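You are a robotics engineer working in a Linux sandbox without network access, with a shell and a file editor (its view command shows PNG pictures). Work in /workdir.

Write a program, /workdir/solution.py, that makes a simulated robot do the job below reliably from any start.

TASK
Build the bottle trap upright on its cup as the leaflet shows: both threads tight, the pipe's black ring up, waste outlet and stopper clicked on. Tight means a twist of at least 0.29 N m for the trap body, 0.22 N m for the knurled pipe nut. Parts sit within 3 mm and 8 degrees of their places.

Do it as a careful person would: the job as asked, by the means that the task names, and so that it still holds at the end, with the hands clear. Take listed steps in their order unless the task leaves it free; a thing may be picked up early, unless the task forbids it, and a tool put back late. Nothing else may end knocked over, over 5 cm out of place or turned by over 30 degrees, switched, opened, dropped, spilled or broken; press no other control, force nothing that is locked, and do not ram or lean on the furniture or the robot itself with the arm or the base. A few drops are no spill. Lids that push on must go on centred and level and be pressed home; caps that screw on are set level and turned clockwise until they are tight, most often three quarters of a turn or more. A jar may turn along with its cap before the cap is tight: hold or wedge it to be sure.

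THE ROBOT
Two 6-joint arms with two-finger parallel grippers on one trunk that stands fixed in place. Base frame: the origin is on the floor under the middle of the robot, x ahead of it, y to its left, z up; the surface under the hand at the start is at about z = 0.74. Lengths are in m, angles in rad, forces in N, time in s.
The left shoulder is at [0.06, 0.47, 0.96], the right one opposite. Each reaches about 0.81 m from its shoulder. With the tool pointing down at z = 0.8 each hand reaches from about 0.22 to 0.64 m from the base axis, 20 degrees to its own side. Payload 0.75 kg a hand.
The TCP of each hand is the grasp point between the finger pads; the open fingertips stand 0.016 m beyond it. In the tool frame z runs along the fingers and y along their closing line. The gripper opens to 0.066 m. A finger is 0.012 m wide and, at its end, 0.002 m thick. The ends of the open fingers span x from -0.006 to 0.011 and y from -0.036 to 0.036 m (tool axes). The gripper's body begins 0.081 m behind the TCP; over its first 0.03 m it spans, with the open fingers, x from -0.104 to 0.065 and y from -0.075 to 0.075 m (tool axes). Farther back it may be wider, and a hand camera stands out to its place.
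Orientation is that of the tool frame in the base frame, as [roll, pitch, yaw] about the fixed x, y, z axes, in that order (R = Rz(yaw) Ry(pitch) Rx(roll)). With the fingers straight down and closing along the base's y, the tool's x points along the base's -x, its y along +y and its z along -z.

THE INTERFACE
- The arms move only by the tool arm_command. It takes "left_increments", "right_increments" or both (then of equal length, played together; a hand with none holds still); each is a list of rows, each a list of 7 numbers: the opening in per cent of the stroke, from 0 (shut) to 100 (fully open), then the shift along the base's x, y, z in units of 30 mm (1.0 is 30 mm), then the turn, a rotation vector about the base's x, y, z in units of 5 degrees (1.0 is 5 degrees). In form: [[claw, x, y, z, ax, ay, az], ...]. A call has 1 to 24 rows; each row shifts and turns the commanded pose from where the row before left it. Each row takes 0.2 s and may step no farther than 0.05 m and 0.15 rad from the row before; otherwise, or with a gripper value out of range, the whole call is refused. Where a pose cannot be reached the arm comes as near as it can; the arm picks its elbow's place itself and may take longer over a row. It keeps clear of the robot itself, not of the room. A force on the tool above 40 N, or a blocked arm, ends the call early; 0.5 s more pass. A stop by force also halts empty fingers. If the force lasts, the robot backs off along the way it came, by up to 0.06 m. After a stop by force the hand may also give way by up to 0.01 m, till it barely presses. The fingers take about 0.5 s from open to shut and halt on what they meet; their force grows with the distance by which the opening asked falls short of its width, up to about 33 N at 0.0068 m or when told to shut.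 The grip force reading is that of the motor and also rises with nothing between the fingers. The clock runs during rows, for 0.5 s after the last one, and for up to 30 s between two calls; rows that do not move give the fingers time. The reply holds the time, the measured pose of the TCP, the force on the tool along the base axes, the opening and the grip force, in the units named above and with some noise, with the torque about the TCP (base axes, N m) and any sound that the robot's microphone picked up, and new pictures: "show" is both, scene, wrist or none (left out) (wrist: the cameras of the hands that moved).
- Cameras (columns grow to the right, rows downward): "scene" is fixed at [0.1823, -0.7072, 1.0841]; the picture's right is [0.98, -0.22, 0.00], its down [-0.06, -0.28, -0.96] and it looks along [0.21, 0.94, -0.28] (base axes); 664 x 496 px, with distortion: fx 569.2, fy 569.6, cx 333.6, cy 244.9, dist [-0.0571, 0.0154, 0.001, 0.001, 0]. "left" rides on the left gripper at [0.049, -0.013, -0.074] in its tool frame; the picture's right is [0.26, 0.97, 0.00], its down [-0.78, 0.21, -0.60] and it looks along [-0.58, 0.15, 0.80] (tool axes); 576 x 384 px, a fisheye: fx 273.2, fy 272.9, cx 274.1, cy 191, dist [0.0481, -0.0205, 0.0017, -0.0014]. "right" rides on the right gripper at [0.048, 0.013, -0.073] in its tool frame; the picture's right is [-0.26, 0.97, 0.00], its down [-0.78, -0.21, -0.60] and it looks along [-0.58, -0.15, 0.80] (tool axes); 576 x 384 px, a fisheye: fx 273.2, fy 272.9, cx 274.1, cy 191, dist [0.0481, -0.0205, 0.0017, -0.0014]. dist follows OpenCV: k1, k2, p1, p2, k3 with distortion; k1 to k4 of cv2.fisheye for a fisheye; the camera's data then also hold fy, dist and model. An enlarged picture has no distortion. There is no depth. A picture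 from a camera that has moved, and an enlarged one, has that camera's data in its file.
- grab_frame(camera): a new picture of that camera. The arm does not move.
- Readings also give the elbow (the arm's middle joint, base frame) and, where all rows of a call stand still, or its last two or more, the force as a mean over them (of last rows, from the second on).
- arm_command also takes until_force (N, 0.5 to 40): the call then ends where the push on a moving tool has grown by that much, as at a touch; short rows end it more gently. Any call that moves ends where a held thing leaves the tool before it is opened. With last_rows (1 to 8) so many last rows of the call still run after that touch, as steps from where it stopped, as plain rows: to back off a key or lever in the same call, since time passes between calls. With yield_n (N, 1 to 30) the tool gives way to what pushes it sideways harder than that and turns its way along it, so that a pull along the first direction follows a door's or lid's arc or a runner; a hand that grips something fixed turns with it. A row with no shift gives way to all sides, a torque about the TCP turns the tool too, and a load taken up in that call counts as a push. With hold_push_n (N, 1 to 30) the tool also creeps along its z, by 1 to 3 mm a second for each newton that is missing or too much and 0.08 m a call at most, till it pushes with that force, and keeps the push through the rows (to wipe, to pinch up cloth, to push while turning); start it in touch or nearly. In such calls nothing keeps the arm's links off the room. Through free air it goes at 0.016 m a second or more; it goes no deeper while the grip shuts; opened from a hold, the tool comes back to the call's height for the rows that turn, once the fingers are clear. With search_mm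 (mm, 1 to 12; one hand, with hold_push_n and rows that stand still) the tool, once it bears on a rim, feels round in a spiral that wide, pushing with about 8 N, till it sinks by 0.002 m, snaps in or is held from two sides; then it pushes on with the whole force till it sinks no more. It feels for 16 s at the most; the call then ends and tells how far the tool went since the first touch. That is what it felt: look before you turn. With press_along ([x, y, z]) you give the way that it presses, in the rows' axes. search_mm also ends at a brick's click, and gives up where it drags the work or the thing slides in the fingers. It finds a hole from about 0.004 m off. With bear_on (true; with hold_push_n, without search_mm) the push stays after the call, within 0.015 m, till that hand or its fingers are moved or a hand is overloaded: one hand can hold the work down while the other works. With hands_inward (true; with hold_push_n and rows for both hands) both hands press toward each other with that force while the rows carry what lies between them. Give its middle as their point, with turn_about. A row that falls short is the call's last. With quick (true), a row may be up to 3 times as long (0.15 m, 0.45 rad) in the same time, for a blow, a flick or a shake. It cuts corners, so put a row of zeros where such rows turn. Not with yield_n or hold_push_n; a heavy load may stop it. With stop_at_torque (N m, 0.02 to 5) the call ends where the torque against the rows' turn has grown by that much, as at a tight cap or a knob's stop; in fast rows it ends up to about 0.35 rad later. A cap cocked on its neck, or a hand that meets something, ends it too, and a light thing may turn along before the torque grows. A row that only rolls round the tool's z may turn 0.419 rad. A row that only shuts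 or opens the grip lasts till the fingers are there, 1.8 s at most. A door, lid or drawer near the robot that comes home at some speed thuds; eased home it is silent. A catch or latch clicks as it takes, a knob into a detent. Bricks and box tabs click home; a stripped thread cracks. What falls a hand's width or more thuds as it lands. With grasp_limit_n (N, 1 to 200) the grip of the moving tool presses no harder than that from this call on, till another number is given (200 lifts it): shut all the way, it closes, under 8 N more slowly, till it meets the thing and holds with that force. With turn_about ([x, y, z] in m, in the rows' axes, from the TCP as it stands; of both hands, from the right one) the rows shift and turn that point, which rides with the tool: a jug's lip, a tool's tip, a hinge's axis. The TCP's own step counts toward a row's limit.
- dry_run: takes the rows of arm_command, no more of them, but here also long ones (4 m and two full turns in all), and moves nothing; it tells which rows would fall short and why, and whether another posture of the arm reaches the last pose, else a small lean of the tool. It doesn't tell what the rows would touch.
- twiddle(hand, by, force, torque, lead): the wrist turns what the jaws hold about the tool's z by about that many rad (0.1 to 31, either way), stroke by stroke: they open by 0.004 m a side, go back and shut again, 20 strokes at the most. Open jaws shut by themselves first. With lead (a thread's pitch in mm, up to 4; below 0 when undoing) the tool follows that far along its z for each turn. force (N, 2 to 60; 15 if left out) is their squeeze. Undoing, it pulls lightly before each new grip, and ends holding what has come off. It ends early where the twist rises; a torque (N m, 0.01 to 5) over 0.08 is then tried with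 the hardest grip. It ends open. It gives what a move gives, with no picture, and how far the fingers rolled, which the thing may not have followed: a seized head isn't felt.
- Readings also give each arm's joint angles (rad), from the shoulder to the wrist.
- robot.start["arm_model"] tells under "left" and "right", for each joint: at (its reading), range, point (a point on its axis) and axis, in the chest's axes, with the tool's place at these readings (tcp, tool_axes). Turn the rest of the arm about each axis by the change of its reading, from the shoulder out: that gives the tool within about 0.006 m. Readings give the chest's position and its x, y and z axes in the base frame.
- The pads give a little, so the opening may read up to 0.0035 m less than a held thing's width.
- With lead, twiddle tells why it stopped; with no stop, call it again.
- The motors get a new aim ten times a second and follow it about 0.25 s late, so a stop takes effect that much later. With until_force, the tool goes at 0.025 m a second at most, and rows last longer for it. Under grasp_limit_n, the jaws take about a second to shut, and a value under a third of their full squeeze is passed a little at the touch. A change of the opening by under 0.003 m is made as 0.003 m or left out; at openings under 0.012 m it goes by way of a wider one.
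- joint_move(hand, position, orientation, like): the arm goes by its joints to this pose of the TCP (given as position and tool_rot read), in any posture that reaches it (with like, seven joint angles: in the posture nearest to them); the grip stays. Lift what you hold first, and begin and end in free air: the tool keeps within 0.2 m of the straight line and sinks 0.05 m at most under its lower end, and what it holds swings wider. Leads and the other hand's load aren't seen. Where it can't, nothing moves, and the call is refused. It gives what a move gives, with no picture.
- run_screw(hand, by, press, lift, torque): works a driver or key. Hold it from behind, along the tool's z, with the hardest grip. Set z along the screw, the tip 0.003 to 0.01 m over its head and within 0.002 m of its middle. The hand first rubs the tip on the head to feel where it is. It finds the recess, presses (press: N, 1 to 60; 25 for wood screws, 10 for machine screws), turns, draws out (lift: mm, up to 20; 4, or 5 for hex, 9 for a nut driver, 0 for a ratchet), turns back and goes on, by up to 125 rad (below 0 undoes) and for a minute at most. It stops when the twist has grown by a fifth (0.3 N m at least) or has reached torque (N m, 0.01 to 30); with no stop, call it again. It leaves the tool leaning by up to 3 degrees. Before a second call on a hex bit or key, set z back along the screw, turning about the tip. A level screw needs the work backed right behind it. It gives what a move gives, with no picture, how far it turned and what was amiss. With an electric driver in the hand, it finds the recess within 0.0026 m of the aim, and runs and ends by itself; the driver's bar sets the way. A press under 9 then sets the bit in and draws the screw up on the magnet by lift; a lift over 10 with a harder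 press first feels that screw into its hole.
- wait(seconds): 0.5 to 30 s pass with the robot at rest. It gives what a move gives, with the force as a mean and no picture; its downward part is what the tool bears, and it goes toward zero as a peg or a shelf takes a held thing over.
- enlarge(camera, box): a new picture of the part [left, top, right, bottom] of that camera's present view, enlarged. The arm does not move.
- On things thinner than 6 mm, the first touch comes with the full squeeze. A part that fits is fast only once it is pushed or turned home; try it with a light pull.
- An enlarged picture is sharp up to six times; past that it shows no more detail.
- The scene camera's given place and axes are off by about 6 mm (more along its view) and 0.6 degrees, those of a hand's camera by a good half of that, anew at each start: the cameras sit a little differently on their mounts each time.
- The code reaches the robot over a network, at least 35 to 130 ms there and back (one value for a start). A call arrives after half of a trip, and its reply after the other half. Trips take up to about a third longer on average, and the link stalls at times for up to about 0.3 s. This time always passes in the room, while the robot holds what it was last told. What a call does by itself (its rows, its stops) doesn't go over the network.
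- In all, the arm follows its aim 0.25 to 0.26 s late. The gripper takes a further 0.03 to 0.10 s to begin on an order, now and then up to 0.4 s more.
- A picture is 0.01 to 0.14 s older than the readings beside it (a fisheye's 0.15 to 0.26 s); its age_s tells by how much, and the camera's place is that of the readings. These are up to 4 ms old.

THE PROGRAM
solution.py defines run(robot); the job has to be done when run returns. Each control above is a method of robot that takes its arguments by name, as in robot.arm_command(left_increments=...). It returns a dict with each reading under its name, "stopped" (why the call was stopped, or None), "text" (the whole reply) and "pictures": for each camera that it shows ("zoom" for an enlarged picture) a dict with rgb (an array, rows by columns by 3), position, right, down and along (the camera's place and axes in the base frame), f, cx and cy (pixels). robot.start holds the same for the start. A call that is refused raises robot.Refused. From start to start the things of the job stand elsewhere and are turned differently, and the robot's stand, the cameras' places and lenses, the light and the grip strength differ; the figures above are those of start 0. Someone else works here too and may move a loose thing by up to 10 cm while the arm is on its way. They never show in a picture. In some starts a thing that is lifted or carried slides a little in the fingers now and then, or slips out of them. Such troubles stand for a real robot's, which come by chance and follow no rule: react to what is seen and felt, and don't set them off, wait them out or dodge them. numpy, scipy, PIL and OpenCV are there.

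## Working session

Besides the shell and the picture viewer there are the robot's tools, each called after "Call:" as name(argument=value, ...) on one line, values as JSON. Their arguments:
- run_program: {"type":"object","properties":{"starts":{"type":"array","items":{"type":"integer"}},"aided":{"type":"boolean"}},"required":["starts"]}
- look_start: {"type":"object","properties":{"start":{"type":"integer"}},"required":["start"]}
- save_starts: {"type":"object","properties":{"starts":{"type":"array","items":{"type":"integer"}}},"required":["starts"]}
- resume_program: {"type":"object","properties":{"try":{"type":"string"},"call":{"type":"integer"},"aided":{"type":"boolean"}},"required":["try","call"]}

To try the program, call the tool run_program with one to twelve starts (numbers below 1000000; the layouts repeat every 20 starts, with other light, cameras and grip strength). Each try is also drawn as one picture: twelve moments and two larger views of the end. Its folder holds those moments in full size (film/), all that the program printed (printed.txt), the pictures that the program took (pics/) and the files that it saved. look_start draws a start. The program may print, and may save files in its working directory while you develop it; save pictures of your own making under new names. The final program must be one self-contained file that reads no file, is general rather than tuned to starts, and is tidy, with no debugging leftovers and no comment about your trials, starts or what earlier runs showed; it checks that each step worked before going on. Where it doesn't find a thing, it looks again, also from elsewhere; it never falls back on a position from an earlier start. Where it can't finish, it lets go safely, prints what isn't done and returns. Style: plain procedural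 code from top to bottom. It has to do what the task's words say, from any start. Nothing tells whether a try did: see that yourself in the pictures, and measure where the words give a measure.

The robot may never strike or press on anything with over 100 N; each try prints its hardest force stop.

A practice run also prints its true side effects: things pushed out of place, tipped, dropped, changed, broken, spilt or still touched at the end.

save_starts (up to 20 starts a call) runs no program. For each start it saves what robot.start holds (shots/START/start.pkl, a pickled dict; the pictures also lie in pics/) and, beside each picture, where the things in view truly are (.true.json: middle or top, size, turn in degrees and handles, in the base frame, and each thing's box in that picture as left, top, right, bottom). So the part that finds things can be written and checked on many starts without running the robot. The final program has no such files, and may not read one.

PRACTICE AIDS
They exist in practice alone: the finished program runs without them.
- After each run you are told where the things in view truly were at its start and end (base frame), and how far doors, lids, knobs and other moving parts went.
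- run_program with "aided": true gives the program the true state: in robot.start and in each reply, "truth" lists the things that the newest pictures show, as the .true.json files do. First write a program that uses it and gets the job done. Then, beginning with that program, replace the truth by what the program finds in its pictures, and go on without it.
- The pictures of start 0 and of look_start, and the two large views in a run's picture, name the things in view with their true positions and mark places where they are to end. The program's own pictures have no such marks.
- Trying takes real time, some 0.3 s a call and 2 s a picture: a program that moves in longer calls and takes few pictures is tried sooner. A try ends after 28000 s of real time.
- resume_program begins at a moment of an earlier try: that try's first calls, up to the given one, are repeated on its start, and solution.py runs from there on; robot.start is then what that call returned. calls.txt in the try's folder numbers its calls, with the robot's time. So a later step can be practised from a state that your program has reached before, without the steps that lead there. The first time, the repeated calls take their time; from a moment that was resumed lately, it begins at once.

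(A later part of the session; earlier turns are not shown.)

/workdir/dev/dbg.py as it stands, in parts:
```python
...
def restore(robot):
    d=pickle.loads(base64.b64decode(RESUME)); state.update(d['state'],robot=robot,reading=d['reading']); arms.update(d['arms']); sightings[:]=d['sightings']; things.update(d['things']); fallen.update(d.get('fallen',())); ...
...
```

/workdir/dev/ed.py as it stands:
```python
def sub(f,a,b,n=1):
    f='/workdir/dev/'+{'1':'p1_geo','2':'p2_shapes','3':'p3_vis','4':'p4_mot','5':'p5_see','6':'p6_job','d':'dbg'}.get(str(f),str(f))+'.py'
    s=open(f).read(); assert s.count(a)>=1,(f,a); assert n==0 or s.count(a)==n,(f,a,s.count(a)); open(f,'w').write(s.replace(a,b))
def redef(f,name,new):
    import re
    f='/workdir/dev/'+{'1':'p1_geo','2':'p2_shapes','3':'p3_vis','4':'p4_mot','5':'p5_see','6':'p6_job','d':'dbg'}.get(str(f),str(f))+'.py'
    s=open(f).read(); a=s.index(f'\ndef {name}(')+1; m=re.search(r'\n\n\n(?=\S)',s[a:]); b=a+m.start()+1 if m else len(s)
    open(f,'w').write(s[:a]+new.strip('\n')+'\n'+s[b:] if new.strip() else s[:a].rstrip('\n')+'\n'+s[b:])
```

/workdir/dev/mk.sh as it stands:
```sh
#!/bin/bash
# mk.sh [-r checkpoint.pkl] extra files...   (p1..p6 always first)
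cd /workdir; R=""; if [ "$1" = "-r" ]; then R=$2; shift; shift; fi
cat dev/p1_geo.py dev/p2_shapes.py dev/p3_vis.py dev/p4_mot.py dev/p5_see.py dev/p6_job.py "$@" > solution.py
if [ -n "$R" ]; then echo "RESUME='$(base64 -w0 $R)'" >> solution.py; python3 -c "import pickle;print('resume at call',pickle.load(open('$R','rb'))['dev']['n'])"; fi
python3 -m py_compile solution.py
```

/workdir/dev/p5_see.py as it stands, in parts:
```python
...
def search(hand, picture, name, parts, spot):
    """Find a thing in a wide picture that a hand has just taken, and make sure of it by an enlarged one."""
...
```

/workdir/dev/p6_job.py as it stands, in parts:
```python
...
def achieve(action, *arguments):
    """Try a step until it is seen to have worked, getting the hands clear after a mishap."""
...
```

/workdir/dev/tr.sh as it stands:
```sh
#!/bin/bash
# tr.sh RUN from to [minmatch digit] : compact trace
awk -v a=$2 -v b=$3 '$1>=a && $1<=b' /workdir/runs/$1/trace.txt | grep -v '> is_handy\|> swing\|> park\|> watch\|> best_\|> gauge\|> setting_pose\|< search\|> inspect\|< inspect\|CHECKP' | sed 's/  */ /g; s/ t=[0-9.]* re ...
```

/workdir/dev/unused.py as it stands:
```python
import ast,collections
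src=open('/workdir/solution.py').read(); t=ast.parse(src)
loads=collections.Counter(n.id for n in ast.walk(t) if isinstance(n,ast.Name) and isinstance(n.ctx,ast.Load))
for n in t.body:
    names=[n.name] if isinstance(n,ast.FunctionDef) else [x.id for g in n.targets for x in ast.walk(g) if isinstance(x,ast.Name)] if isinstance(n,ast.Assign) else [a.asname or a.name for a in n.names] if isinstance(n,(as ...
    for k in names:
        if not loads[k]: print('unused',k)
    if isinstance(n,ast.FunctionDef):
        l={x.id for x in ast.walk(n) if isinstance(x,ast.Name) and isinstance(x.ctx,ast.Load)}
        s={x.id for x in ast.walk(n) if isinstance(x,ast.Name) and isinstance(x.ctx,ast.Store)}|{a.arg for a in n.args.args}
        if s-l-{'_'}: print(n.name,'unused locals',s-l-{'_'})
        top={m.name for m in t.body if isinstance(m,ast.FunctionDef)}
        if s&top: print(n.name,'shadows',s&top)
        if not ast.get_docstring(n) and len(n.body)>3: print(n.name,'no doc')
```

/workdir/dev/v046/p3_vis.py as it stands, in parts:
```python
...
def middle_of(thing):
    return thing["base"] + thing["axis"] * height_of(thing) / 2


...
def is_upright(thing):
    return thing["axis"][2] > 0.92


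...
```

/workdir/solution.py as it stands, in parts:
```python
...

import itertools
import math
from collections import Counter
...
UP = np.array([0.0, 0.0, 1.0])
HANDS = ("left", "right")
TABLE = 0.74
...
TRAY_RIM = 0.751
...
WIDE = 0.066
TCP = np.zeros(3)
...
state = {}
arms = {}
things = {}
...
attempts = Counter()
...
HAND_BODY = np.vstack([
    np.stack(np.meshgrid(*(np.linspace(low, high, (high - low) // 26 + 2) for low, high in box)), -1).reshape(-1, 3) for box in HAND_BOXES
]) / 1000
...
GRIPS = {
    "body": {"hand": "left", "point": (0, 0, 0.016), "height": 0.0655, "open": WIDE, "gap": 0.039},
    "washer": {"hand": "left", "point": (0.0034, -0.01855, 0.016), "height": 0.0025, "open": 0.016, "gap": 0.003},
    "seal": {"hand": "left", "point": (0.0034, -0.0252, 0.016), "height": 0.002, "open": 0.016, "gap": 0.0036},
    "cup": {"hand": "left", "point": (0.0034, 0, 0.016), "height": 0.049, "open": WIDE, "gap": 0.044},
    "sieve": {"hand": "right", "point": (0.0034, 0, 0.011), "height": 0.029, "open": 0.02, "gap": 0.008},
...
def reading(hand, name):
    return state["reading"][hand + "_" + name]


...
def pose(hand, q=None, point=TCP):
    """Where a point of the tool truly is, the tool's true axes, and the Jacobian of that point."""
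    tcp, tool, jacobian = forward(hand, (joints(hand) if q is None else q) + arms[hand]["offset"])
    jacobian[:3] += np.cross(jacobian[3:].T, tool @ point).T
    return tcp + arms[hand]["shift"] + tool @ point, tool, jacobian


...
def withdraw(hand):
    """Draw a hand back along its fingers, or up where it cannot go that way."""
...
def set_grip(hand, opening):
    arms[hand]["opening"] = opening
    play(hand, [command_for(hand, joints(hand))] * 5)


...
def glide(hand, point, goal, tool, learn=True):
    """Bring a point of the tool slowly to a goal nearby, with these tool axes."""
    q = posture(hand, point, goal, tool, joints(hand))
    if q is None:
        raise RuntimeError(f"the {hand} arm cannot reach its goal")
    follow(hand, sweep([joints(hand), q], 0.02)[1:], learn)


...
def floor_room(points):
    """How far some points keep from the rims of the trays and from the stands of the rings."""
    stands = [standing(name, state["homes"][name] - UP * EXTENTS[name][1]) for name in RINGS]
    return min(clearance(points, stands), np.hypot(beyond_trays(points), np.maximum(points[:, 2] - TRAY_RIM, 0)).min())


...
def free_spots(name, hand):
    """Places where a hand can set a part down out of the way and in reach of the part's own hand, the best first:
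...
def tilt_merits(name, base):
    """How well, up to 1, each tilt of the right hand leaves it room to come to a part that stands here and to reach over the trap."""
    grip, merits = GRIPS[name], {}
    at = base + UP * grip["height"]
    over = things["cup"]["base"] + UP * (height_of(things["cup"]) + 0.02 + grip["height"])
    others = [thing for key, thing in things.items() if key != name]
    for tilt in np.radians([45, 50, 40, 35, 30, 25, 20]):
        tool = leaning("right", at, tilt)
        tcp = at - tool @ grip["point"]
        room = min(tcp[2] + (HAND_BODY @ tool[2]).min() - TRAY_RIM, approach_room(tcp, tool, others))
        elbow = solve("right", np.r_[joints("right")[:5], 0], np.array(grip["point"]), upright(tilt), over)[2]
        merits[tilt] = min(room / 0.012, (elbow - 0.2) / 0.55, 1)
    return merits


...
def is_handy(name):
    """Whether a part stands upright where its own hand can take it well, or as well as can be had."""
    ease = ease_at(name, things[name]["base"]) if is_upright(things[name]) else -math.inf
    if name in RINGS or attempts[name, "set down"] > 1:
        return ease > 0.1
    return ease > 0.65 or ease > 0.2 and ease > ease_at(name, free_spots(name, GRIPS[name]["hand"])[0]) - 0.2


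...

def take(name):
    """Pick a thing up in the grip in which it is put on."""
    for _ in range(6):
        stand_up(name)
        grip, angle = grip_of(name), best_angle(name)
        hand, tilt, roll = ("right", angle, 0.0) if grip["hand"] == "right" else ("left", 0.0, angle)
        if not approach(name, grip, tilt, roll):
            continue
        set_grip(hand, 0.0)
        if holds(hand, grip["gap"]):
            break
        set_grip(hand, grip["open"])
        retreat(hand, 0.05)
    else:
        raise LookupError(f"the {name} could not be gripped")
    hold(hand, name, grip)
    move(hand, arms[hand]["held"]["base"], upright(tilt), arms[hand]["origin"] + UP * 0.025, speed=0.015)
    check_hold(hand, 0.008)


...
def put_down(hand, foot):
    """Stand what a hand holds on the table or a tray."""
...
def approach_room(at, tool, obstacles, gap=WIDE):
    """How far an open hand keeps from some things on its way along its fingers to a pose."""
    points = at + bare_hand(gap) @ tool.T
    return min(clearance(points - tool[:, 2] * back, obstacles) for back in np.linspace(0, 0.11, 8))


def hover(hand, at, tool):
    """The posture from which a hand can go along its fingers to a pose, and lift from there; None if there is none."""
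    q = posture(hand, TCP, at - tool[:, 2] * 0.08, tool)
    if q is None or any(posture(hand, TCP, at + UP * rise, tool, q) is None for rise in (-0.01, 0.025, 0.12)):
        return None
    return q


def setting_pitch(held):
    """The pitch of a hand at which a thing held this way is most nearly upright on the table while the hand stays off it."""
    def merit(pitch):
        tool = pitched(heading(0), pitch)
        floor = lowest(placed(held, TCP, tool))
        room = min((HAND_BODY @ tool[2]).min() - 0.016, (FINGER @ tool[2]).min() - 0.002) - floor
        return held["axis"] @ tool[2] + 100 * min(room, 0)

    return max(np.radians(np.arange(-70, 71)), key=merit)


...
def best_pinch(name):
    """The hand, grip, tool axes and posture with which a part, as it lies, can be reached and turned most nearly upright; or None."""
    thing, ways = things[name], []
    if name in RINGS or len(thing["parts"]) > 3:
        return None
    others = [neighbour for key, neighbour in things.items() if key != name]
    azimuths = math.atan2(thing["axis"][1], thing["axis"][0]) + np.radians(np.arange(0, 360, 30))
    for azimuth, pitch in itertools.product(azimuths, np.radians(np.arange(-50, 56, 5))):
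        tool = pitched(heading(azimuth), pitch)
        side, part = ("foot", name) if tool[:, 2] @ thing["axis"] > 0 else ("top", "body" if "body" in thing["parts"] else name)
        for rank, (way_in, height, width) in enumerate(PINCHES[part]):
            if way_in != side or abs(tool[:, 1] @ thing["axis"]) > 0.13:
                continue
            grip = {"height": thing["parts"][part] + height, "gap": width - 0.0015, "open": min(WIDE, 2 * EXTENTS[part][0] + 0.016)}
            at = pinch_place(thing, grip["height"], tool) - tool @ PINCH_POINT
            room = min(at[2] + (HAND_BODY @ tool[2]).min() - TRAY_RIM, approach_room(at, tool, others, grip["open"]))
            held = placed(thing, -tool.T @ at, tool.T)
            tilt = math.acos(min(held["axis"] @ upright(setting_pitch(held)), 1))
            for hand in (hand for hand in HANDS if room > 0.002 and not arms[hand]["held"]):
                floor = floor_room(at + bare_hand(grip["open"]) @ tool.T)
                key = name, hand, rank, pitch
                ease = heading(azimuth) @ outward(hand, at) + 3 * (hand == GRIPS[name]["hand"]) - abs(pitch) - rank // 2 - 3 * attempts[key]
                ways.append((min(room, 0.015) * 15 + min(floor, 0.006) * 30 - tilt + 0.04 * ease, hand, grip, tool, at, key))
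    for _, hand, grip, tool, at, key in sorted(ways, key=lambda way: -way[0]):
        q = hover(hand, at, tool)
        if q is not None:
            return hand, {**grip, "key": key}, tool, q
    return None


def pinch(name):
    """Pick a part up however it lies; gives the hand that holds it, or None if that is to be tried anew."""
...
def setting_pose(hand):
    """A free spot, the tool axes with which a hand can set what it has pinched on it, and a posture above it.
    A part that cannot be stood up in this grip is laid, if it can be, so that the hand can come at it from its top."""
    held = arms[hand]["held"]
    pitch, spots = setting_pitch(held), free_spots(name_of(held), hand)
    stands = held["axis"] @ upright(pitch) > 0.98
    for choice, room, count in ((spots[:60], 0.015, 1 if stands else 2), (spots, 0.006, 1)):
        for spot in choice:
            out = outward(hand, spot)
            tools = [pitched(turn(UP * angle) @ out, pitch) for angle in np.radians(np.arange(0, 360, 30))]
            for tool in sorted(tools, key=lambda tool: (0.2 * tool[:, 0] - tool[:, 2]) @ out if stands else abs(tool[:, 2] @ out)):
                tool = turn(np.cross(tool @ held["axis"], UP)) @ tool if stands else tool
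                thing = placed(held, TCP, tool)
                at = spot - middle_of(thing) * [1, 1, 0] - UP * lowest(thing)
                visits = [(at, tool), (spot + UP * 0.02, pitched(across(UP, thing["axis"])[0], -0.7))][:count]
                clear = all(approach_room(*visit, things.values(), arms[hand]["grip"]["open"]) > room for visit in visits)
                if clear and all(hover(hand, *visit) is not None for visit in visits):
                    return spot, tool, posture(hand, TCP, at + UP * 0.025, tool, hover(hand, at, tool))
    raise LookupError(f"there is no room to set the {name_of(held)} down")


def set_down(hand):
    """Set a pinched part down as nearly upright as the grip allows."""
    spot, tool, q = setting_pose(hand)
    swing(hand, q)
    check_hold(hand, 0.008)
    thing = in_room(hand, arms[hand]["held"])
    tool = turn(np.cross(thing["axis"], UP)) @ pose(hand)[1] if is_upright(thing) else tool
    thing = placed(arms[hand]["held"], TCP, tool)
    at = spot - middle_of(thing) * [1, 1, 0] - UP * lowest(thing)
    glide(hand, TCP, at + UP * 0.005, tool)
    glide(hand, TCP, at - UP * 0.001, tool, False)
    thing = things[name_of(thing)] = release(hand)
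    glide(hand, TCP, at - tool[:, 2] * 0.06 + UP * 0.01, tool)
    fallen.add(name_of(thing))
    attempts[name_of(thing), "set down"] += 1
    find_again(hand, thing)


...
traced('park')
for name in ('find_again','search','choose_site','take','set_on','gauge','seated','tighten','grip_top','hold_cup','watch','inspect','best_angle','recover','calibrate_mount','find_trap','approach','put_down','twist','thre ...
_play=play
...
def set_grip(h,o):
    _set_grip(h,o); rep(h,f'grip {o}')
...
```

```bash
cd /workdir && cat > dev/x43.py <<'E'
import glob,re
for f in sorted(glob.glob('runs/*/trace.txt')):
    L=open(f).read().split('\n'); step=''; last=''
    for i,l in enumerate(L):
        m=re.search(r'> (add|shift_trap|take|put_down|set_on|pinch|set_down|screw)\((\w+)',l)
        if m: step=(step+' '+m.group(1)+':'+m.group(2))[-52:]
        if 'STOP' in l and 'left the tool' in l or ('EXC' in l and 'has lost' in l and 'has lost' not in L[i-1]):
            prev=[x for x in L[:i] if ' -> ' in x][-1]; nxt=[x for x in L[i:] if ' grip ' in x][:2]
            print(f.split('/')[1],l.split()[0],step,'|',re.sub(' +',' ',prev)[:45],'|',re.search(r'row \d+',l) and re.search(r'row \d+',l).group(0))
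E
python3 dev/x43.py
```

```text
029_start13 104 take:seal set_on:seal add:body take:body set_on:body |  102 left -> [573.5 373.2 852.1] rows 4 err [ | row 17
030_start6 112 take:seal set_on:seal add:body take:body set_on:body |  110 left -> [441.3 331.1 851.9] rows 4 err [ | row 6
032_start6 441 n:nut screw:nut add:outlet take:outlet set_on:outlet |  439 right -> [ 402.4 -206.5 814.5] rows 4 er | row 6
034_start28 252 ipe set_on:pipe add:washer take:washer set_on:washer |  250 right -> [252.9 -78.2 935. ] rows 4 err  | row 6
037_start1 80  take:cup put_down:left take:body |  78 left -> [407.8 446.5 850.1] rows 4 err [- | row 8
038_start53 72  take:cup put_down:left add:seal take:seal |  69 left -> [432.8 316.1 772.2] rows 8 err [- | row 5
038_start54 78  take:cup put_down:left add:seal take:seal |  75 left -> [309.6 410.5 771.8] rows 2 err [  | row 5
038_start56 65 ake:cup put_down:left add:seal take:seal set_on:seal |  63 right -> [244.3 -88.6 853. ] rows 13 err  | row 12
038_start56 441 n:nut screw:nut add:outlet take:outlet set_on:outlet |  439 left -> [248.7 204.3 937.9] rows 11 err  | row 6
038_start59 74 ake:cup put_down:left add:seal take:seal set_on:seal |  72 right -> [245.4 -84.9 848.6] rows 13 err  | row 16
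038_start59 539 eve take:sieve set_on:sieve add:stopper take:stopper |  536 right -> [ 340.4 -213. 766.2] rows 8 err | row 5
041_start64 269 ipe set_on:pipe add:washer take:washer set_on:washer |  267 right -> [244.8 -90.1 933.5] rows 4 err  | row 16
041_start67 66  take:cup put_down:left |  64 left -> [534.6 219.8 825.9] rows 4 err [  | row 9
044_start76 95 :seal add:body shift_trap:body take:body set_on:body |  92 left -> [439.7 328.9 848.5] rows 4 err [  | row 6
044_start76 415 t screw:nut add:outlet shift_trap:outlet take:outlet |  415 right -> [ 421.2 -186. 814.9] rows 4 err | None
044_start76 416 t screw:nut add:outlet shift_trap:outlet take:outlet |  415 right -> [ 421.2 -186. 814.9] rows 4 err | row 1
044_start79 70 ap:seal take:cup put_down:left take:seal set_on:seal |  68 right -> [243.6 -83.3 848.3] rows 13 err  | row 14
044_start79 121 ap:seal take:cup put_down:left take:seal set_on:seal |  119 right -> [ 241.4 -113.7 848.2] rows 13 e | row 11
044_start80 50  add:seal shift_trap:seal take:cup put_down:left |  48 left -> [445. 111. 825.5] rows 4 err [-1. | row 7
046_start88 115 :seal add:body shift_trap:body take:body set_on:body |  112 left -> [474.6 417. 847.3] rows 4 err [- | row 7
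047_start17 96 :seal set_on:seal add:body shift_trap:body take:body |  93 left -> [464. 437. 849.1] rows 4 err [-0. | row 5
```

```bash
cd /workdir && W=190 dev/tr.sh 047_start0 1118 1131 0.7 | head -50; W=190 dev/tr.sh 047_start0 1146 1150 0.7 | tail -12; W=190 dev/tr.sh 047_start0 742 768 0.6 | head -60
```

```text
1119 right -> [332.4 -144 1016.2] rows 8 err [1.2 -1.7 -3.8] q [48 1 99 3 62 4] F [3.0, 3.7, 0.6]
1120 > search(right, {}, stopper, {}, [439.6 -11.4])
1123 fit stopper base [469.8 99.1 719.2] moved [12.3 22.2 -29.2] axis T25/-143 m 0.72 [stopper [469 77 927] yaw -41.0 tilt 18]
1123 fit stopper base [462.9 98 724.1] moved [13.3 16.9 -24.2] axis T26/-89 m 0.72 [stopper [469 77 927] yaw -41.0 tilt 18]
1123 fit stopper base [467.1 96.9 723 ] moved [13.2 16.4 -25.4] axis T24/-128 m 0.70 [stopper [469 77 927] yaw -41.0 tilt 18]
1123 fit stopper base [468.4 101.1 732.9] moved [18.8 28.5 -29.1] axis T178/-82 m 0.95 [stopper [469 77 927] yaw -41.0 tilt 18]
1123 fit stopper base [468.2 103.3 716.5] moved [17.9 22.9 -31.1] axis T25/-101 m 0.74 [stopper [469 77 927] yaw -41.0 tilt 18]
1123 fit stopper base [466 94.3 721.8] moved [9.1 17.8 -25.8] axis [-13.1 -11.8] m 0.72 [stopper [469 77 927] yaw -41.0 tilt 18]
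1123 fit stopper base [470.6 104.7 728.1] moved [18.4 28.2 -37.8] axis T75/-119 m 0.79 [stopper [469 77 927] yaw -41.0 tilt 18]
1123 fit stopper base [467.9 101.2 703.7] moved [24.2 31.3 -41.7] axis [7.5 6.5] m 0.87 [stopper [469 77 927] yaw -41.0 tilt 18]
1123 fit stopper base [477.1 113.4 714.7] moved [17.9 25.1 -35.6] axis T87/-125 m 0.79 [stopper [469 77 927] yaw -41.0 tilt 18]
1123 < is_handy False
1123 > pinch(stopper)
1123 EXC RuntimeError('the stopper lies where no hand can take it') 
1123 EXC RuntimeError('the stopper lies where no hand can take it') 
1123 EXC RuntimeError('the stopper lies where no hand can take it') 
1123 > recover()
1124 grip 0.066 left tcp=[287 372.9 1017.8] lag=[-2 9 8 -1 -2 -2] F=[0.0, 0.8, 0.5] M=[-0.02, 0.01, 0.0] gap=0.066 grip=0.1
1125 grip 0.066 right tcp=[331.5 -145.2 1018.9] lag=[-2 11 11 1 2 0] F=[-0.1, 1.1, -0.2] M=[0.0, 0.05, 0.0] gap=0.066 grip=0.1
1125 > add(stopper)
1125 > shift_trap(stopper)
1125 < is_handy True
1125 > choose_site(stopper)
1125 < is_handy False
1125 < choose_site [322.5 73.5 740 ]
1126 right -> [299.6 -239.6 1019.4] rows 6 err [-0.4 0.4 -0.6] q [42 -12 111 3 70 5] F [3.0, 3.5, 1.0]
1126 > take(cup)
1126 < is_handy True
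1126 < best_angle 0.0000
1126 > approach(cup, {}, 0.0000, 0.0000)
1126 EXC RuntimeError('the left arm cannot reach its goal') 
1126 EXC RuntimeError('the left arm cannot reach its goal') 
1126 EXC RuntimeError('the left arm cannot reach its goal') 
1126 > recover()
1127 grip 0.066 left tcp=[286.9 372.8 1018.2] lag=[-1 9 7 -1 -1 -1] F=[-0.1, -0.6, -1.7] M=[-0.01, -0.15, 0.0] gap=0.066 grip=0.1
1128 grip 0.066 right tcp=[299.5 -240 1019.2] lag=[1 9 12 -1 1 0] F=[0.6, 0.0, -0.7] M=[-0.02, 0.1, -0.01] gap=0.066 grip=0.0
1128 > shift_trap(stopper)
1128 < is_handy True
1128 > choose_site(stopper)
1128 < is_handy False
1128 < choose_site [322.5 73.5 740 ]
1128 > take(cup)
1128 < is_handy True
1128 < best_angle 0.0000
1128 > approach(cup, {}, 0.0000, 0.0000)
1128 EXC RuntimeError('the left arm cannot reach its goal') 
1128 EXC RuntimeError('the left arm cannot reach its goal') 
1128 EXC RuntimeError('the left arm cannot reach its goal') 
1128 > recover()
1129 grip 0.066 left tcp=[287.1 372.8 1018.4] lag=[-1 9 8 -1 -2 -1] F=[-1.2, 0.6, -1.5] M=[-0.03, -0.08, 0.0] gap=0.066 grip=0.0
1146 < is_handy False
1146 < choose_site [322.5 73.5 740 ]
1146 > take(cup)
1146 < is_handy True
1146 < best_angle 0.0000
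1146 > approach(cup, {}, 0.0000, 0.0000)
1146 EXC RuntimeError('the left arm cannot reach its goal') 
1146 EXC RuntimeError('the left arm cannot reach its goal') 
1146 EXC RuntimeError('the left arm cannot reach its goal') 
1146 EXC LookupError(RuntimeError('the left arm cannot reach its goal')) 
1146 > clear_hands()
1147 left -> [299.1 299.4 1021 ] rows 5 err [-0.9 -0.6 1 ] q [35 -19 118 3 69 -1] F [-2.3, 1.8, -2.5]
 742 fit stopper base [307 76.4 735.5] moved [-1.2 12.2 -12.8] axis T31/-34 m 0.60 [stopper [323 63 916] yaw -42.0 tilt 42]
 742 fit stopper base [319.6 66.7 745.9] moved [-0.8 3.9 -2.4] axis T27/-156 m 0.60 [stopper [323 63 916] yaw -42.0 tilt 42]
 742 fit stopper base [316.3 82.4 737.2] moved [4.3 20.4 -24.8] axis T178/157 m 0.61 [stopper [323 63 916] yaw -42.0 tilt 42]
 742 fit stopper base [317.2 71.7 735.3] moved [-0 8.2 -10.1] axis [-6.7 -8.7] m 0.68 [stopper [323 63 916] yaw -42.0 tilt 42]
 742 fit stopper base [310.3 82.1 725.1] moved [1.6 18.2 -22.5] axis T23/-36 m 0.60 [stopper [323 63 916] yaw -42.0 tilt 42]
 742 fit stopper base [320.2 76.1 751 ] moved [0.4 15.2 -14.9] axis T66/-124 m 0.61 [stopper [323 63 916] yaw -42.0 tilt 42]
 742 fit stopper base [307.5 75.9 741.2] moved [1.8 16.3 -10.8] axis T37/-49 m 0.67 [stopper [323 63 916] yaw -42.0 tilt 42]
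 742 fit stopper base [314.2 84.8 719.2] moved [1.2 21.1 -26.2] axis [5.4 -11.8] m 0.71 [stopper [323 63 916] yaw -42.0 tilt 42]
 742 fit stopper base [319.7 76.5 735.1] moved [0.1 9.9 -10.8] axis T26/-141 m 0.64 [stopper [323 63 916] yaw -42.0 tilt 42]
 742 fit stopper base [317.6 91 732.2] moved [1.3 8.7 -5 ] axis T177/90 m 0.69 [stopper [323 63 916] yaw -42.0 tilt 42]
 742 < seated False
 742 < add False
 742 > add(stopper)
 742 > shift_trap(stopper)
 742 < is_handy True
 742 > choose_site(stopper)
 742 < is_handy False
 742 < choose_site [455.2 87.4 740 ]
 743 right -> [300.9 -239.2 1019.9] rows 5 err [0.9 0.8 -0.1] q [42 -12 111 3 70 5] F [2.9, 3.6, -0.1]
 743 > take(cup)
 743 < is_handy True
 743 < best_angle 0.0000
 743 > approach(cup, {}, 0.0000, 0.0000)
 744 left -> [320.2 79.1 1045.2] rows 10 err [0.9 -0.3 -1.6] q [55 23 61 4 95 -1] F [-4.5, 5.9, -2.6]
 745 fit cup+sieve base [317.8 81 740.6] moved [-1.4 1.6 0.8] axis [0.4 0 ] m 0.60 sp 85/86.0 [cup [322 78 740] yaw 16.0 tilt 0]
 746 left -> [317.1 81.4 977.3] rows 5 err [-1.5 0.3 -0.3] q [56 22 76 3 81 -1] F [3.8, -6.2, 1.4]
 747 fit cup+sieve base [318 80.2 740.4] moved [-0.6 -0.8 -0.1] axis [0.3 0.1] m 0.63 sp 86/86.0 [cup [322 78 740] yaw 16.0 tilt 0]
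 748 left -> [323.2 76.6 892.2] rows 16 err [4.6 -3.8 13 ] q [55 26 85 4 65 -1] F [0.6, -1.3, 17.3]
 749 left -> [324.1 75.1 892 ] rows 4 err [5.5 -5.3 12.7] q [55 26 85 4 64 -1] F [1.3, -1.8, 31.0]
 750 left -> [322.4 78.3 891.6] rows 4 err [3.8 -2.1 12.4] q [55 26 85 4 65 -1] F [2.5, -0.5, 34.0]
 750 EXC RuntimeError('the left hand is blocked') 
 750 EXC RuntimeError('the left hand is blocked') 
 750 EXC RuntimeError('the left hand is blocked') 
 750 > recover()
 751 grip 0.066 left tcp=[323.1 77.8 892 ] lag=[-4 -4 2 -1 -7 0] F=[1.5, -1.9, 12.2] M=[0.06, 0.05, 0.0] gap=0.0657 grip=0.1
 751 > withdraw(left)
 752 left -> [322.5 79.5 939.1] rows 5 err [0.2 0.7 -2.9] q [55 24 80 4 74 -1] F [1.0, -0.3, -2.9]
 753 grip 0.066 right tcp=[299.3 -241.5 1019.5] lag=[3 12 9 -2 -4 3] F=[0.4, 1.2, 0.7] M=[0.01, -0.02, 0.02] gap=0.066 grip=0.1
 753 > shift_trap(stopper)
 753 < is_handy True
 753 > choose_site(stopper)
 753 < is_handy False
 753 < choose_site [458.6 84.4 740 ]
 753 > take(cup)
 753 < is_handy True
 753 < best_angle 0.0000
 753 > approach(cup, {}, 0.0000, 0.0000)
 755 left -> [316.2 77.5 1034.4] rows 7 err [-2.4 -2.9 -13 ] q [56 24 62 4 95 -1] F [-3.4, 5.9, -3.7]
 756 fit cup+sieve base [318.1 80.8 740.7] moved [-0.5 0.4 0.3] axis [0.3 -0.1] m 0.61 sp 87/86.0 [cup [322 77 740] yaw 16.0 tilt 0]
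 757 left -> [316.4 83 974.1] rows 4 err [-2.3 2.4 -3.6] q [56 22 76 4 80 -1] F [3.9, -6.6, 0.6]
 758 fit cup+sieve base [318.2 80.2 740 ] moved [-0.5 -0.5 -0.6] axis [0.2 -0 ] m 0.65 sp 85/86.0 [cup [322 77 740] yaw 16.0 tilt 0]
 759 left -> [323.3 79.6 884 ] rows 16 err [4.6 -0.5 5.1] q [55 27 85 4 65 -1] F [1.5, -1.0, 22.1]
 760 left -> [321.4 81.8 883.7] rows 3 err [2.7 1.7 4.8] q [55 27 86 4 65 -2] F [2.0, -1.6, 27.0]
 761 left -> [325.9 72.1 884.6] rows 3 err [7.1 -8.1 5.7] q [55 28 84 4 65 -2] F [-2.0, 4.8, 15.8]
 761 EXC RuntimeError('the left hand is blocked') 
 761 EXC RuntimeError('the left hand is blocked') 
 761 EXC RuntimeError('the left hand is blocked') 
 761 > recover()
 762 grip 0.066 left tcp=[325.3 72.9 884.8] lag=[-3 3 1 0 -2 0] F=[1.7, -2.6, 8.2] M=[-0.05, 0.01, -0.04] gap=0.0657 grip=0.1
 762 > withdraw(left)
```

```bash
cd /workdir && mkdir -p dev/v047 && cp dev/p*.py dev/v047/ && cat > dev/ed18.py <<'E'
exec(open('/workdir/dev/ed.py').read())
sub(1,"import itertools\n","import contextlib\nimport itertools\n")
sub(6,'''def setting_pitch(held):''','''def underside(tool):
    """The height of the lowest point of a hand's body over its TCP, with a margin round the big camera housing."""
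    return (HAND_BODY @ tool[2] - 0.01 * (HAND_BODY[:, 0] < -0.09)).min()


def setting_pitch(held):''')
sub(6,"room = min((HAND_BODY @ tool[2]).min() - 0.016,","room = min(underside(tool) - 0.016,")
sub(6,"room = min(at[2] + (HAND_BODY @ tool[2]).min() - TRAY_RIM, approach_room(at, tool, others, grip[\"open\"]))","room = min(at[2] + underside(tool) - TRAY_RIM, approach_room(at, tool, others, grip[\"open\"]))")
sub(6,"room = min(tcp[2] + (HAND_BODY @ tool[2]).min() - TRAY_RIM,","room = min(tcp[2] + underside(tool) - TRAY_RIM,")
sub(6,'''                if clear and all(hover(hand, *visit) is not None for visit in visits):''','''                if clear and floor_room(at + HAND_BODY @ tool.T) > room and all(hover(hand, *visit) is not None for visit in visits):''')
sub(6,'''    """Set a pinched part down as nearly upright as the grip allows."""''','''    """Set a pinched part down as nearly upright as the grip allows; where the hand gets no lower, it is let go there."""''')
sub(6,'''    glide(hand, TCP, at + UP * 0.005, tool)
    glide(hand, TCP, at - UP * 0.001, tool, False)
''','''    with contextlib.suppress(RuntimeError):
        glide(hand, TCP, at + UP * 0.005, tool)
        glide(hand, TCP, at - UP * 0.001, tool, False)
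''')
redef(6,'stand_up','''
def move_aside(name):
    take(name)
    put_down(GRIPS[name]["hand"], free_spots(name, GRIPS[name]["hand"])[0])


def stand_up(name):
    """Get a part to stand upright where its own hand can take it; a neighbour that hems a fallen one in is moved first."""
    for _ in range(7):
        if is_handy(name):
            return
        middle = middle_of(things[name])
        gaps = {key: np.linalg.norm(middle_of(thing) - middle) for key, thing in things.items() if key != "cup" and is_upright(thing)}
        if name not in gaps and min(gaps.values(), default=1) < 0.09 and best_pinch(name) is None:
            move_aside(min(gaps, key=gaps.get))
        elif hand := pinch(name):
            set_down(hand)
    raise LookupError(f"the {name} could not be stood up")
''')
sub(6,'''        take(name)
        put_down(GRIPS[name]["hand"], free_spots(name, GRIPS[name]["hand"])[0])
        attempts.clear()''','''        move_aside(name)
        attempts.clear()''')
redef(6,'clear_hands','''
def put_back(hand):
    if arms[hand]["held"] and "point" in arms[hand]["grip"]:
        put_down(hand, arms[hand]["origin"])
    elif arms[hand]["held"]:
        set_down(hand)


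def let_go(hand):
    if arms[hand]["held"] or reading(hand, "grasp_force") > 5 or pose(hand)[0][2] < TABLE + 0.1:
        arms[hand]["held"] = None
        set_grip(hand, WIDE)
        withdraw(hand)


def clear_hands():
    """Put back what a hand still holds, and take both hands away."""
    for hand, step in itertools.product(HANDS, (put_back, let_go, park)):
        try:
            step(hand)
        except (RuntimeError, LookupError, ValueError, state["robot"].Refused) as trouble:
            print(f"Trouble in clearing the {hand} hand: {trouble}.")
''')
sub('d',"'is_handy','withdraw')","'is_handy','withdraw','move_aside')")
E
python3 dev/ed18.py && dev/mk.sh && python3 dev/unused.py; awk 'length>140' solution.py; grep -n "def is_upright" -A3 dev/p3_vis.py; ls runs/047_start12/*.pkl | tail -4; ls runs/047_start7/*.pkl; python3 --version
```

```text
unused run
run no doc
233:def is_upright(thing):
234-    return thing["axis"][2] > 0.92
235-
236-
runs/047_start12/ck_0548_add_outlet.pkl
runs/047_start12/ck_0550_add_outlet.pkl
runs/047_start12/ck_0552_add_outlet.pkl
runs/047_start12/log.pkl
runs/047_start7/ck_0004_survey_.pkl
runs/047_start7/ck_0042_add_seal.pkl
runs/047_start7/ck_0094_add_body.pkl
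runs/047_start7/ck_0114_add_body.pkl
runs/047_start7/ck_0128_add_body.pkl
runs/047_start7/log.pkl
Python 3.13.15
```

```bash
cd /workdir && ls runs/047_start12/ | grep "ck_05[23]"; cat > dev/e30.py <<'E'

def main(robot):
    restore(robot)
    achieve(add,DEV.get('part','body')); 
    clear_hands()
E
dev/mk.sh -r runs/047_start7/ck_0128_add_body.pkl dev/dbg.py dev/e30.py
```

```text
ck_0533_add_outlet.pkl
ck_0536_add_outlet.pkl
ck_0538_add_outlet.pkl
resume at call 128
```

Call:
resume_program(try="047_start7", call=128, aided=true)

```text
start 7: the program ran to its end; ended at 451 s after 59 calls; force stops 0; side effects: none; picture: runs/048_start7/film.png
truly, at the start (base frame, m): trap cup middle [0.458, 0.254, 0.77], turned -92.0 degrees; cup seal middle [0.346, 0.41, 0.755], turned -91.0 degrees; inlet pipe middle [0.5, 0.055, 0.795], turned -80.0 degrees; pipe washer middle [0.398, 0.488, 0.756], turned -91.0 degrees; hair sieve middle [0.416, 0.04, 0.762], turned -80.0 degrees; trap body middle [0.507, 0.456, 0.783], turned -91.0 degrees; knurled pipe nut middle [0.333, 0.025, 0.755], turned -80.0 degrees; waste outlet middle [0.471, -0.037, 0.765], turned -80.0 degrees; mushroom stopper middle [0.377, -0.054, 0.755], turned -80.0 degrees; brown waste tray middle [0.418, -0.001, 0.745], turned -80.0 degrees; brown trap tray middle [0.431, 0.448, 0.746], turned -91.0 degrees; bottle trap leaflet middle [0.688, 0.265, 0.873], turned -90.0 degrees
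truly, at the end (base frame, m): trap cup middle [0.321, 0.145, 0.77], turned -113.0 degrees; cup seal middle [0.321, 0.145, 0.787], turned -132.0 degrees; inlet pipe middle [0.5, 0.055, 0.795], turned -80.0 degrees; pipe washer middle [0.398, 0.488, 0.756], turned -91.0 degrees; hair sieve middle [0.416, 0.04, 0.762], turned -80.0 degrees; trap body middle [0.327, 0.131, 0.834], turned -65.0 degrees; knurled pipe nut middle [0.333, 0.025, 0.755], turned -80.0 degrees; waste outlet middle [0.471, -0.037, 0.765], turned -80.0 degrees; mushroom stopper middle [0.377, -0.054, 0.755], turned -80.0 degrees; brown trap tray middle [0.432, 0.448, 0.746], turned -91.0 degrees; brown waste tray middle [0.418, -0.001, 0.745], turned -80.0 degrees; bottle trap leaflet middle [0.688, 0.265, 0.873], turned -90.0 degrees
real 229
```

```bash
cd /workdir && grep "EXC\|STOP\|> pinch\|> set_down\|< setting_pose\|> put_down\|< search True\|< seated\|TEXT" runs/048_start7/trace.txt | sed 's/  */ /g' | cut -c1-140; cat > dev/e30.py <<'E'

def main(robot):
    restore(robot)
    achieve(add,'outlet'); achieve(press,'outlet'); achieve(add,'sieve'); achieve(add,'stopper'); achieve(press,'stopper')
    clear_hands()
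E
dev/mk.sh -r runs/047_start12/ck_0533_add_outlet.pkl dev/dbg.py dev/e30.py
```

```text
 128 > pinch(body) t=223.8 real=1
 141 > set_down(left) t=311.5 real=33
 141 < setting_pose ([435. 285. 740.], array, array)
 154 < search True
 185 < seated True
resume at call 533
```

Call:
resume_program(try="047_start12", call=533, aided=true)

```text
start 12: the program ran to its end; ended at 2546 s after 190 calls; force stops 0; side effects: none; picture: runs/049_start12/film.png
truly, at the start (base frame, m): trap cup middle [0.43, 0.139, 0.77], turned -83.0 degrees; cup seal middle [0.315, 0.337, 0.755], turned -99.0 degrees; inlet pipe middle [0.5, -0.074, 0.795], turned -99.0 degrees; pipe washer middle [0.377, 0.408, 0.756], turned -99.0 degrees; hair sieve middle [0.416, -0.062, 0.762], turned -99.0 degrees; trap body middle [0.481, 0.362, 0.783], turned -99.0 degrees; knurled pipe nut middle [0.332, -0.049, 0.755], turned -99.0 degrees; waste outlet middle [0.443, -0.152, 0.765], turned -99.0 degrees; mushroom stopper middle [0.349, -0.137, 0.755], turned -99.0 degrees; brown waste tray middle [0.405, -0.1, 0.745], turned -99.0 degrees; brown trap tray middle [0.405, 0.364, 0.746], turned -99.0 degrees; bottle trap leaflet middle [0.684, 0.175, 0.873], turned -89.0 degrees
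truly, at the end (base frame, m): trap cup middle [0.319, 0.079, 0.77], turned -2.0 degrees; cup seal middle [0.319, 0.08, 0.788], turned -30.0 degrees; inlet pipe middle [0.32, 0.08, 0.859], turned -127.0 degrees; hair sieve middle [0.417, -0.061, 0.762], turned -99.0 degrees; trap body middle [0.32, 0.094, 0.828], turned 85.0 degrees; knurled pipe nut middle [0.319, 0.079, 0.866], turned -118.0 degrees; waste outlet middle [0.398, -0.085, 0.769], turned -123.0 degrees; mushroom stopper middle [0.347, -0.138, 0.755], turned -126.0 degrees; brown trap tray middle [0.405, 0.363, 0.746], turned -99.0 degrees; brown waste tray middle [0.405, -0.1, 0.745], turned -99.0 degrees
CRASH LookupError('the sieve is not to be found')
real 2127
```

```bash
cd /workdir && W=170 dev/tr.sh 049_start12 533 580 0.5 | head -60
```

```text
 533 > add(outlet)
 533 > shift_trap(outlet)
 533 < is_handy True
 533 > choose_site(outlet)
 533 < is_handy False
 533 < choose_site [323.3 77.1 740 ]
 533 < shift_trap True
 533 > take(outlet)
 533 < is_handy False
 533 > move_aside(sieve)
 533 > take(sieve)
 533 < is_handy True
 533 < best_angle 0.5236
 533 > approach(sieve, {}, 0.5236, 0.0000)
 534 right -> [380.4 -107.6 881.6] rows 11 err [-0.9 0.2 0.2] q [48 16 109 3 26 -2] F [-0.8, -0.1, 2.4]
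 535 fit sieve base [421.8 -63.4 743.8] moved [2.3 1.4 -2 ] axis [0.1 0.2] m 0.93 [sieve [417 -61 745] yaw -99.0 tilt 0]
 535 > find_again(right, {sieve})
 536 right -> [308.8 -191.9 1019.4] rows 10 err [2.2 0 -0.6] q [47 -9 110 4 60 -3] F [0.4, 0.4, -2.4]
 537 > search(right, {}, sieve, {}, [419.5 -64.8])
 538 fit sieve base [328.1 69.3 726.4] moved [21.7 17.1 -18.6] axis [-0.9 -0.1] m 0.51 [sieve [417 -61 745] yaw -99.0 tilt 0]
 540 right -> [269.3 -128.5 1020.4] rows 5 err [-0.9 0.9 0.4] q [58 -4 104 3 61 -2] F [-2.0, -3.7, -2.0]
 541 > search(right, {}, sieve, {}, [359.5 15.2])
 545 right -> [244 -268.7 1021.5] rows 9 err [-0.3 1.1 1.5] q [47 -29 127 3 64 -3] F [2.7, 3.3, 1.1]
 546 > search(right, {}, sieve, {}, [359.5 -144.8])
 549 right -> [373.8 -180.4 1020.2] rows 9 err [-0.6 -0.4 0.2] q [42 1 98 3 62 -3] F [-3.1, -3.0, -1.6]
 550 > search(right, {}, sieve, {}, [499.5 -64.8])
 553 right -> [287.8 -173 1018.3] rows 6 err [1 -0.2 -1.7] q [52 -9 110 3 61 -2] F [2.7, 2.8, 1.2]
 554 > search(right, {}, sieve, {}, [390 -37.8])
 555 fit sieve base [218.4 179.1 716.9] moved [0.1 45.4 -43 ] axis T145/-89 m 0.51 [sieve [417 -61 745] yaw -99.0 tilt 0]
 556 fit sieve base [236.2 32.9 768.3] moved [-0.7 -9.3 9.1] axis T87/180 m 0.70 [sieve [417 -61 745] yaw -99.0 tilt 0]
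 556 fit sieve base [221 37.5 782.5] moved [0.7 -9 10 ] axis T142/90 m 0.50 [sieve [417 -61 745] yaw -99.0 tilt 0]
 556 fit sieve base [237.1 33.9 766.1] moved [0.9 0.9 -2.1] axis T88/176 m 0.52 [sieve [417 -61 745] yaw -99.0 tilt 0]
 557 fit sieve base [293.7 -32.1 780.2] moved [-2.6 -4.5 7.7] axis T144/79 m 0.50 [sieve [417 -61 745] yaw -99.0 tilt 0]
 558 fit sieve base [655.6 17.2 746.6] moved [17.6 9.9 -12.6] axis T88/105 m 0.53 [sieve [417 -61 745] yaw -99.0 tilt 0]
 558 fit sieve base [656.2 19.9 738.9] moved [32.7 16.8 -19.1] axis T76/111 m 0.64 [sieve [417 -61 745] yaw -99.0 tilt 0]
 558 fit sieve base [590.4 4.2 799 ] moved [-37 -18 30.7] axis T128/-0 m 0.55 [sieve [417 -61 745] yaw -99.0 tilt 0]
 558 fit sieve base [660.2 20.5 743.2] moved [4.5 3.3 -3.4] axis T89/111 m 0.55 [sieve [417 -61 745] yaw -99.0 tilt 0]
 558 fit sieve base [659.2 19.6 742.9] moved [3 -0.3 4 ] axis T78/112 m 0.73 [sieve [417 -61 745] yaw -99.0 tilt 0]
 559 right -> [250.7 -107.4 1019.7] rows 5 err [0 0.8 -0.3] q [61 -2 102 3 61 -2] F [-1.3, -3.8, -2.6]
 560 > search(right, {}, sieve, {}, [330 42.2])
 561 fit sieve base [195.8 63.1 785.6] moved [-3.2 -19.1 26.4] axis T91/-0 m 0.71 [sieve [417 -61 745] yaw -99.0 tilt 0]
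 561 fit sieve base [238.9 125.5 753.1] moved [0.2 6.2 -6.1] axis T92/173 m 0.50 [sieve [417 -61 745] yaw -99.0 tilt 0]
 561 fit sieve base [217.4 105.6 747.3] moved [-0.5 17 -21 ] axis T134/47 m 0.50 [sieve [417 -61 745] yaw -99.0 tilt 0]
 561 fit sieve base [220.3 105.4 744.3] moved [2.3 13.9 -19 ] axis T121/89 m 0.50 [sieve [417 -61 745] yaw -99.0 tilt 0]
 561 fit sieve base [239.5 154.7 722.2] moved [0.5 29.2 -30.9] axis T90/177 m 0.66 [sieve [417 -61 745] yaw -99.0 tilt 0]
 561 fit sieve base [220 113 735.5] moved [-0.3 7.8 -8.9] axis T124/89 m 0.50 [sieve [417 -61 745] yaw -99.0 tilt 0]
 561 fit sieve base [220 113.9 734.5] moved [-0.3 8.5 -9.8] axis T124/89 m 0.50 [sieve [417 -61 745] yaw -99.0 tilt 0]
 561 fit sieve base [196 54.1 797.5] moved [0.2 -9 11.8] axis T91/-0 m 0.70 [sieve [417 -61 745] yaw -99.0 tilt 0]
 562 fit sieve base [195.3 146.2 757.2] moved [0.3 1.9 -2 ] axis T91/-0 m 0.70 [sieve [417 -61 745] yaw -99.0 tilt 0]
 562 fit sieve base [238.9 121.8 757.2] moved [0.2 2.5 -2 ] axis T92/173 m 0.51 [sieve [417 -61 745] yaw -99.0 tilt 0]
 562 fit sieve base [219.5 139.2 756.9] moved [-0.6 10.6 -11.4] axis T131/126 m 0.50 [sieve [417 -61 745] yaw -99.0 tilt 0]
 562 fit sieve base [220.2 134.2 762.1] moved [-0.1 5.8 -6.2] axis T132/113 m 0.50 [sieve [417 -61 745] yaw -99.0 tilt 0]
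 562 fit sieve base [219.2 139.9 756.5] moved [2.9 9.5 -16 ] axis T143/80 m 0.51 [sieve [417 -61 745] yaw -99.0 tilt 0]
 562 fit sieve base [219.5 140.9 755.1] moved [0 1.7 -1.8] axis T130/124 m 0.51 [sieve [417 -61 745] yaw -99.0 tilt 0]
 562 fit sieve base [239.6 154.3 722.6] moved [0.7 32.5 -34.5] axis T90/177 m 0.71 [sieve [417 -61 745] yaw -99.0 tilt 0]
 562 fit sieve base [195.6 135.9 774.8] moved [0.3 -10.3 17.6] axis T91/0 m 0.69 [sieve [417 -61 745] yaw -99.0 tilt 0]
 563 fit sieve base [196.2 -36.1 795.5] moved [-2.9 -16.3 36.3] axis T91/0 m 0.70 [sieve [417 -61 745] yaw -99.0 tilt 0]
 563 fit sieve base [196.2 -36.1 795.4] moved [-0 0 -0] axis T91/0 m 0.70 [sieve [417 -61 745] yaw -99.0 tilt 0]
 564 fit sieve base [196.1 62.4 786.6] moved [-2.9 -19.8 27.4] axis T91/-0 m 0.71 [sieve [417 -61 745] yaw -99.0 tilt 0]
 564 fit sieve base [220.4 138.6 758.9] moved [0.1 11.3 -9.4] axis T136/121 m 0.50 [sieve [417 -61 745] yaw -99.0 tilt 0]
```

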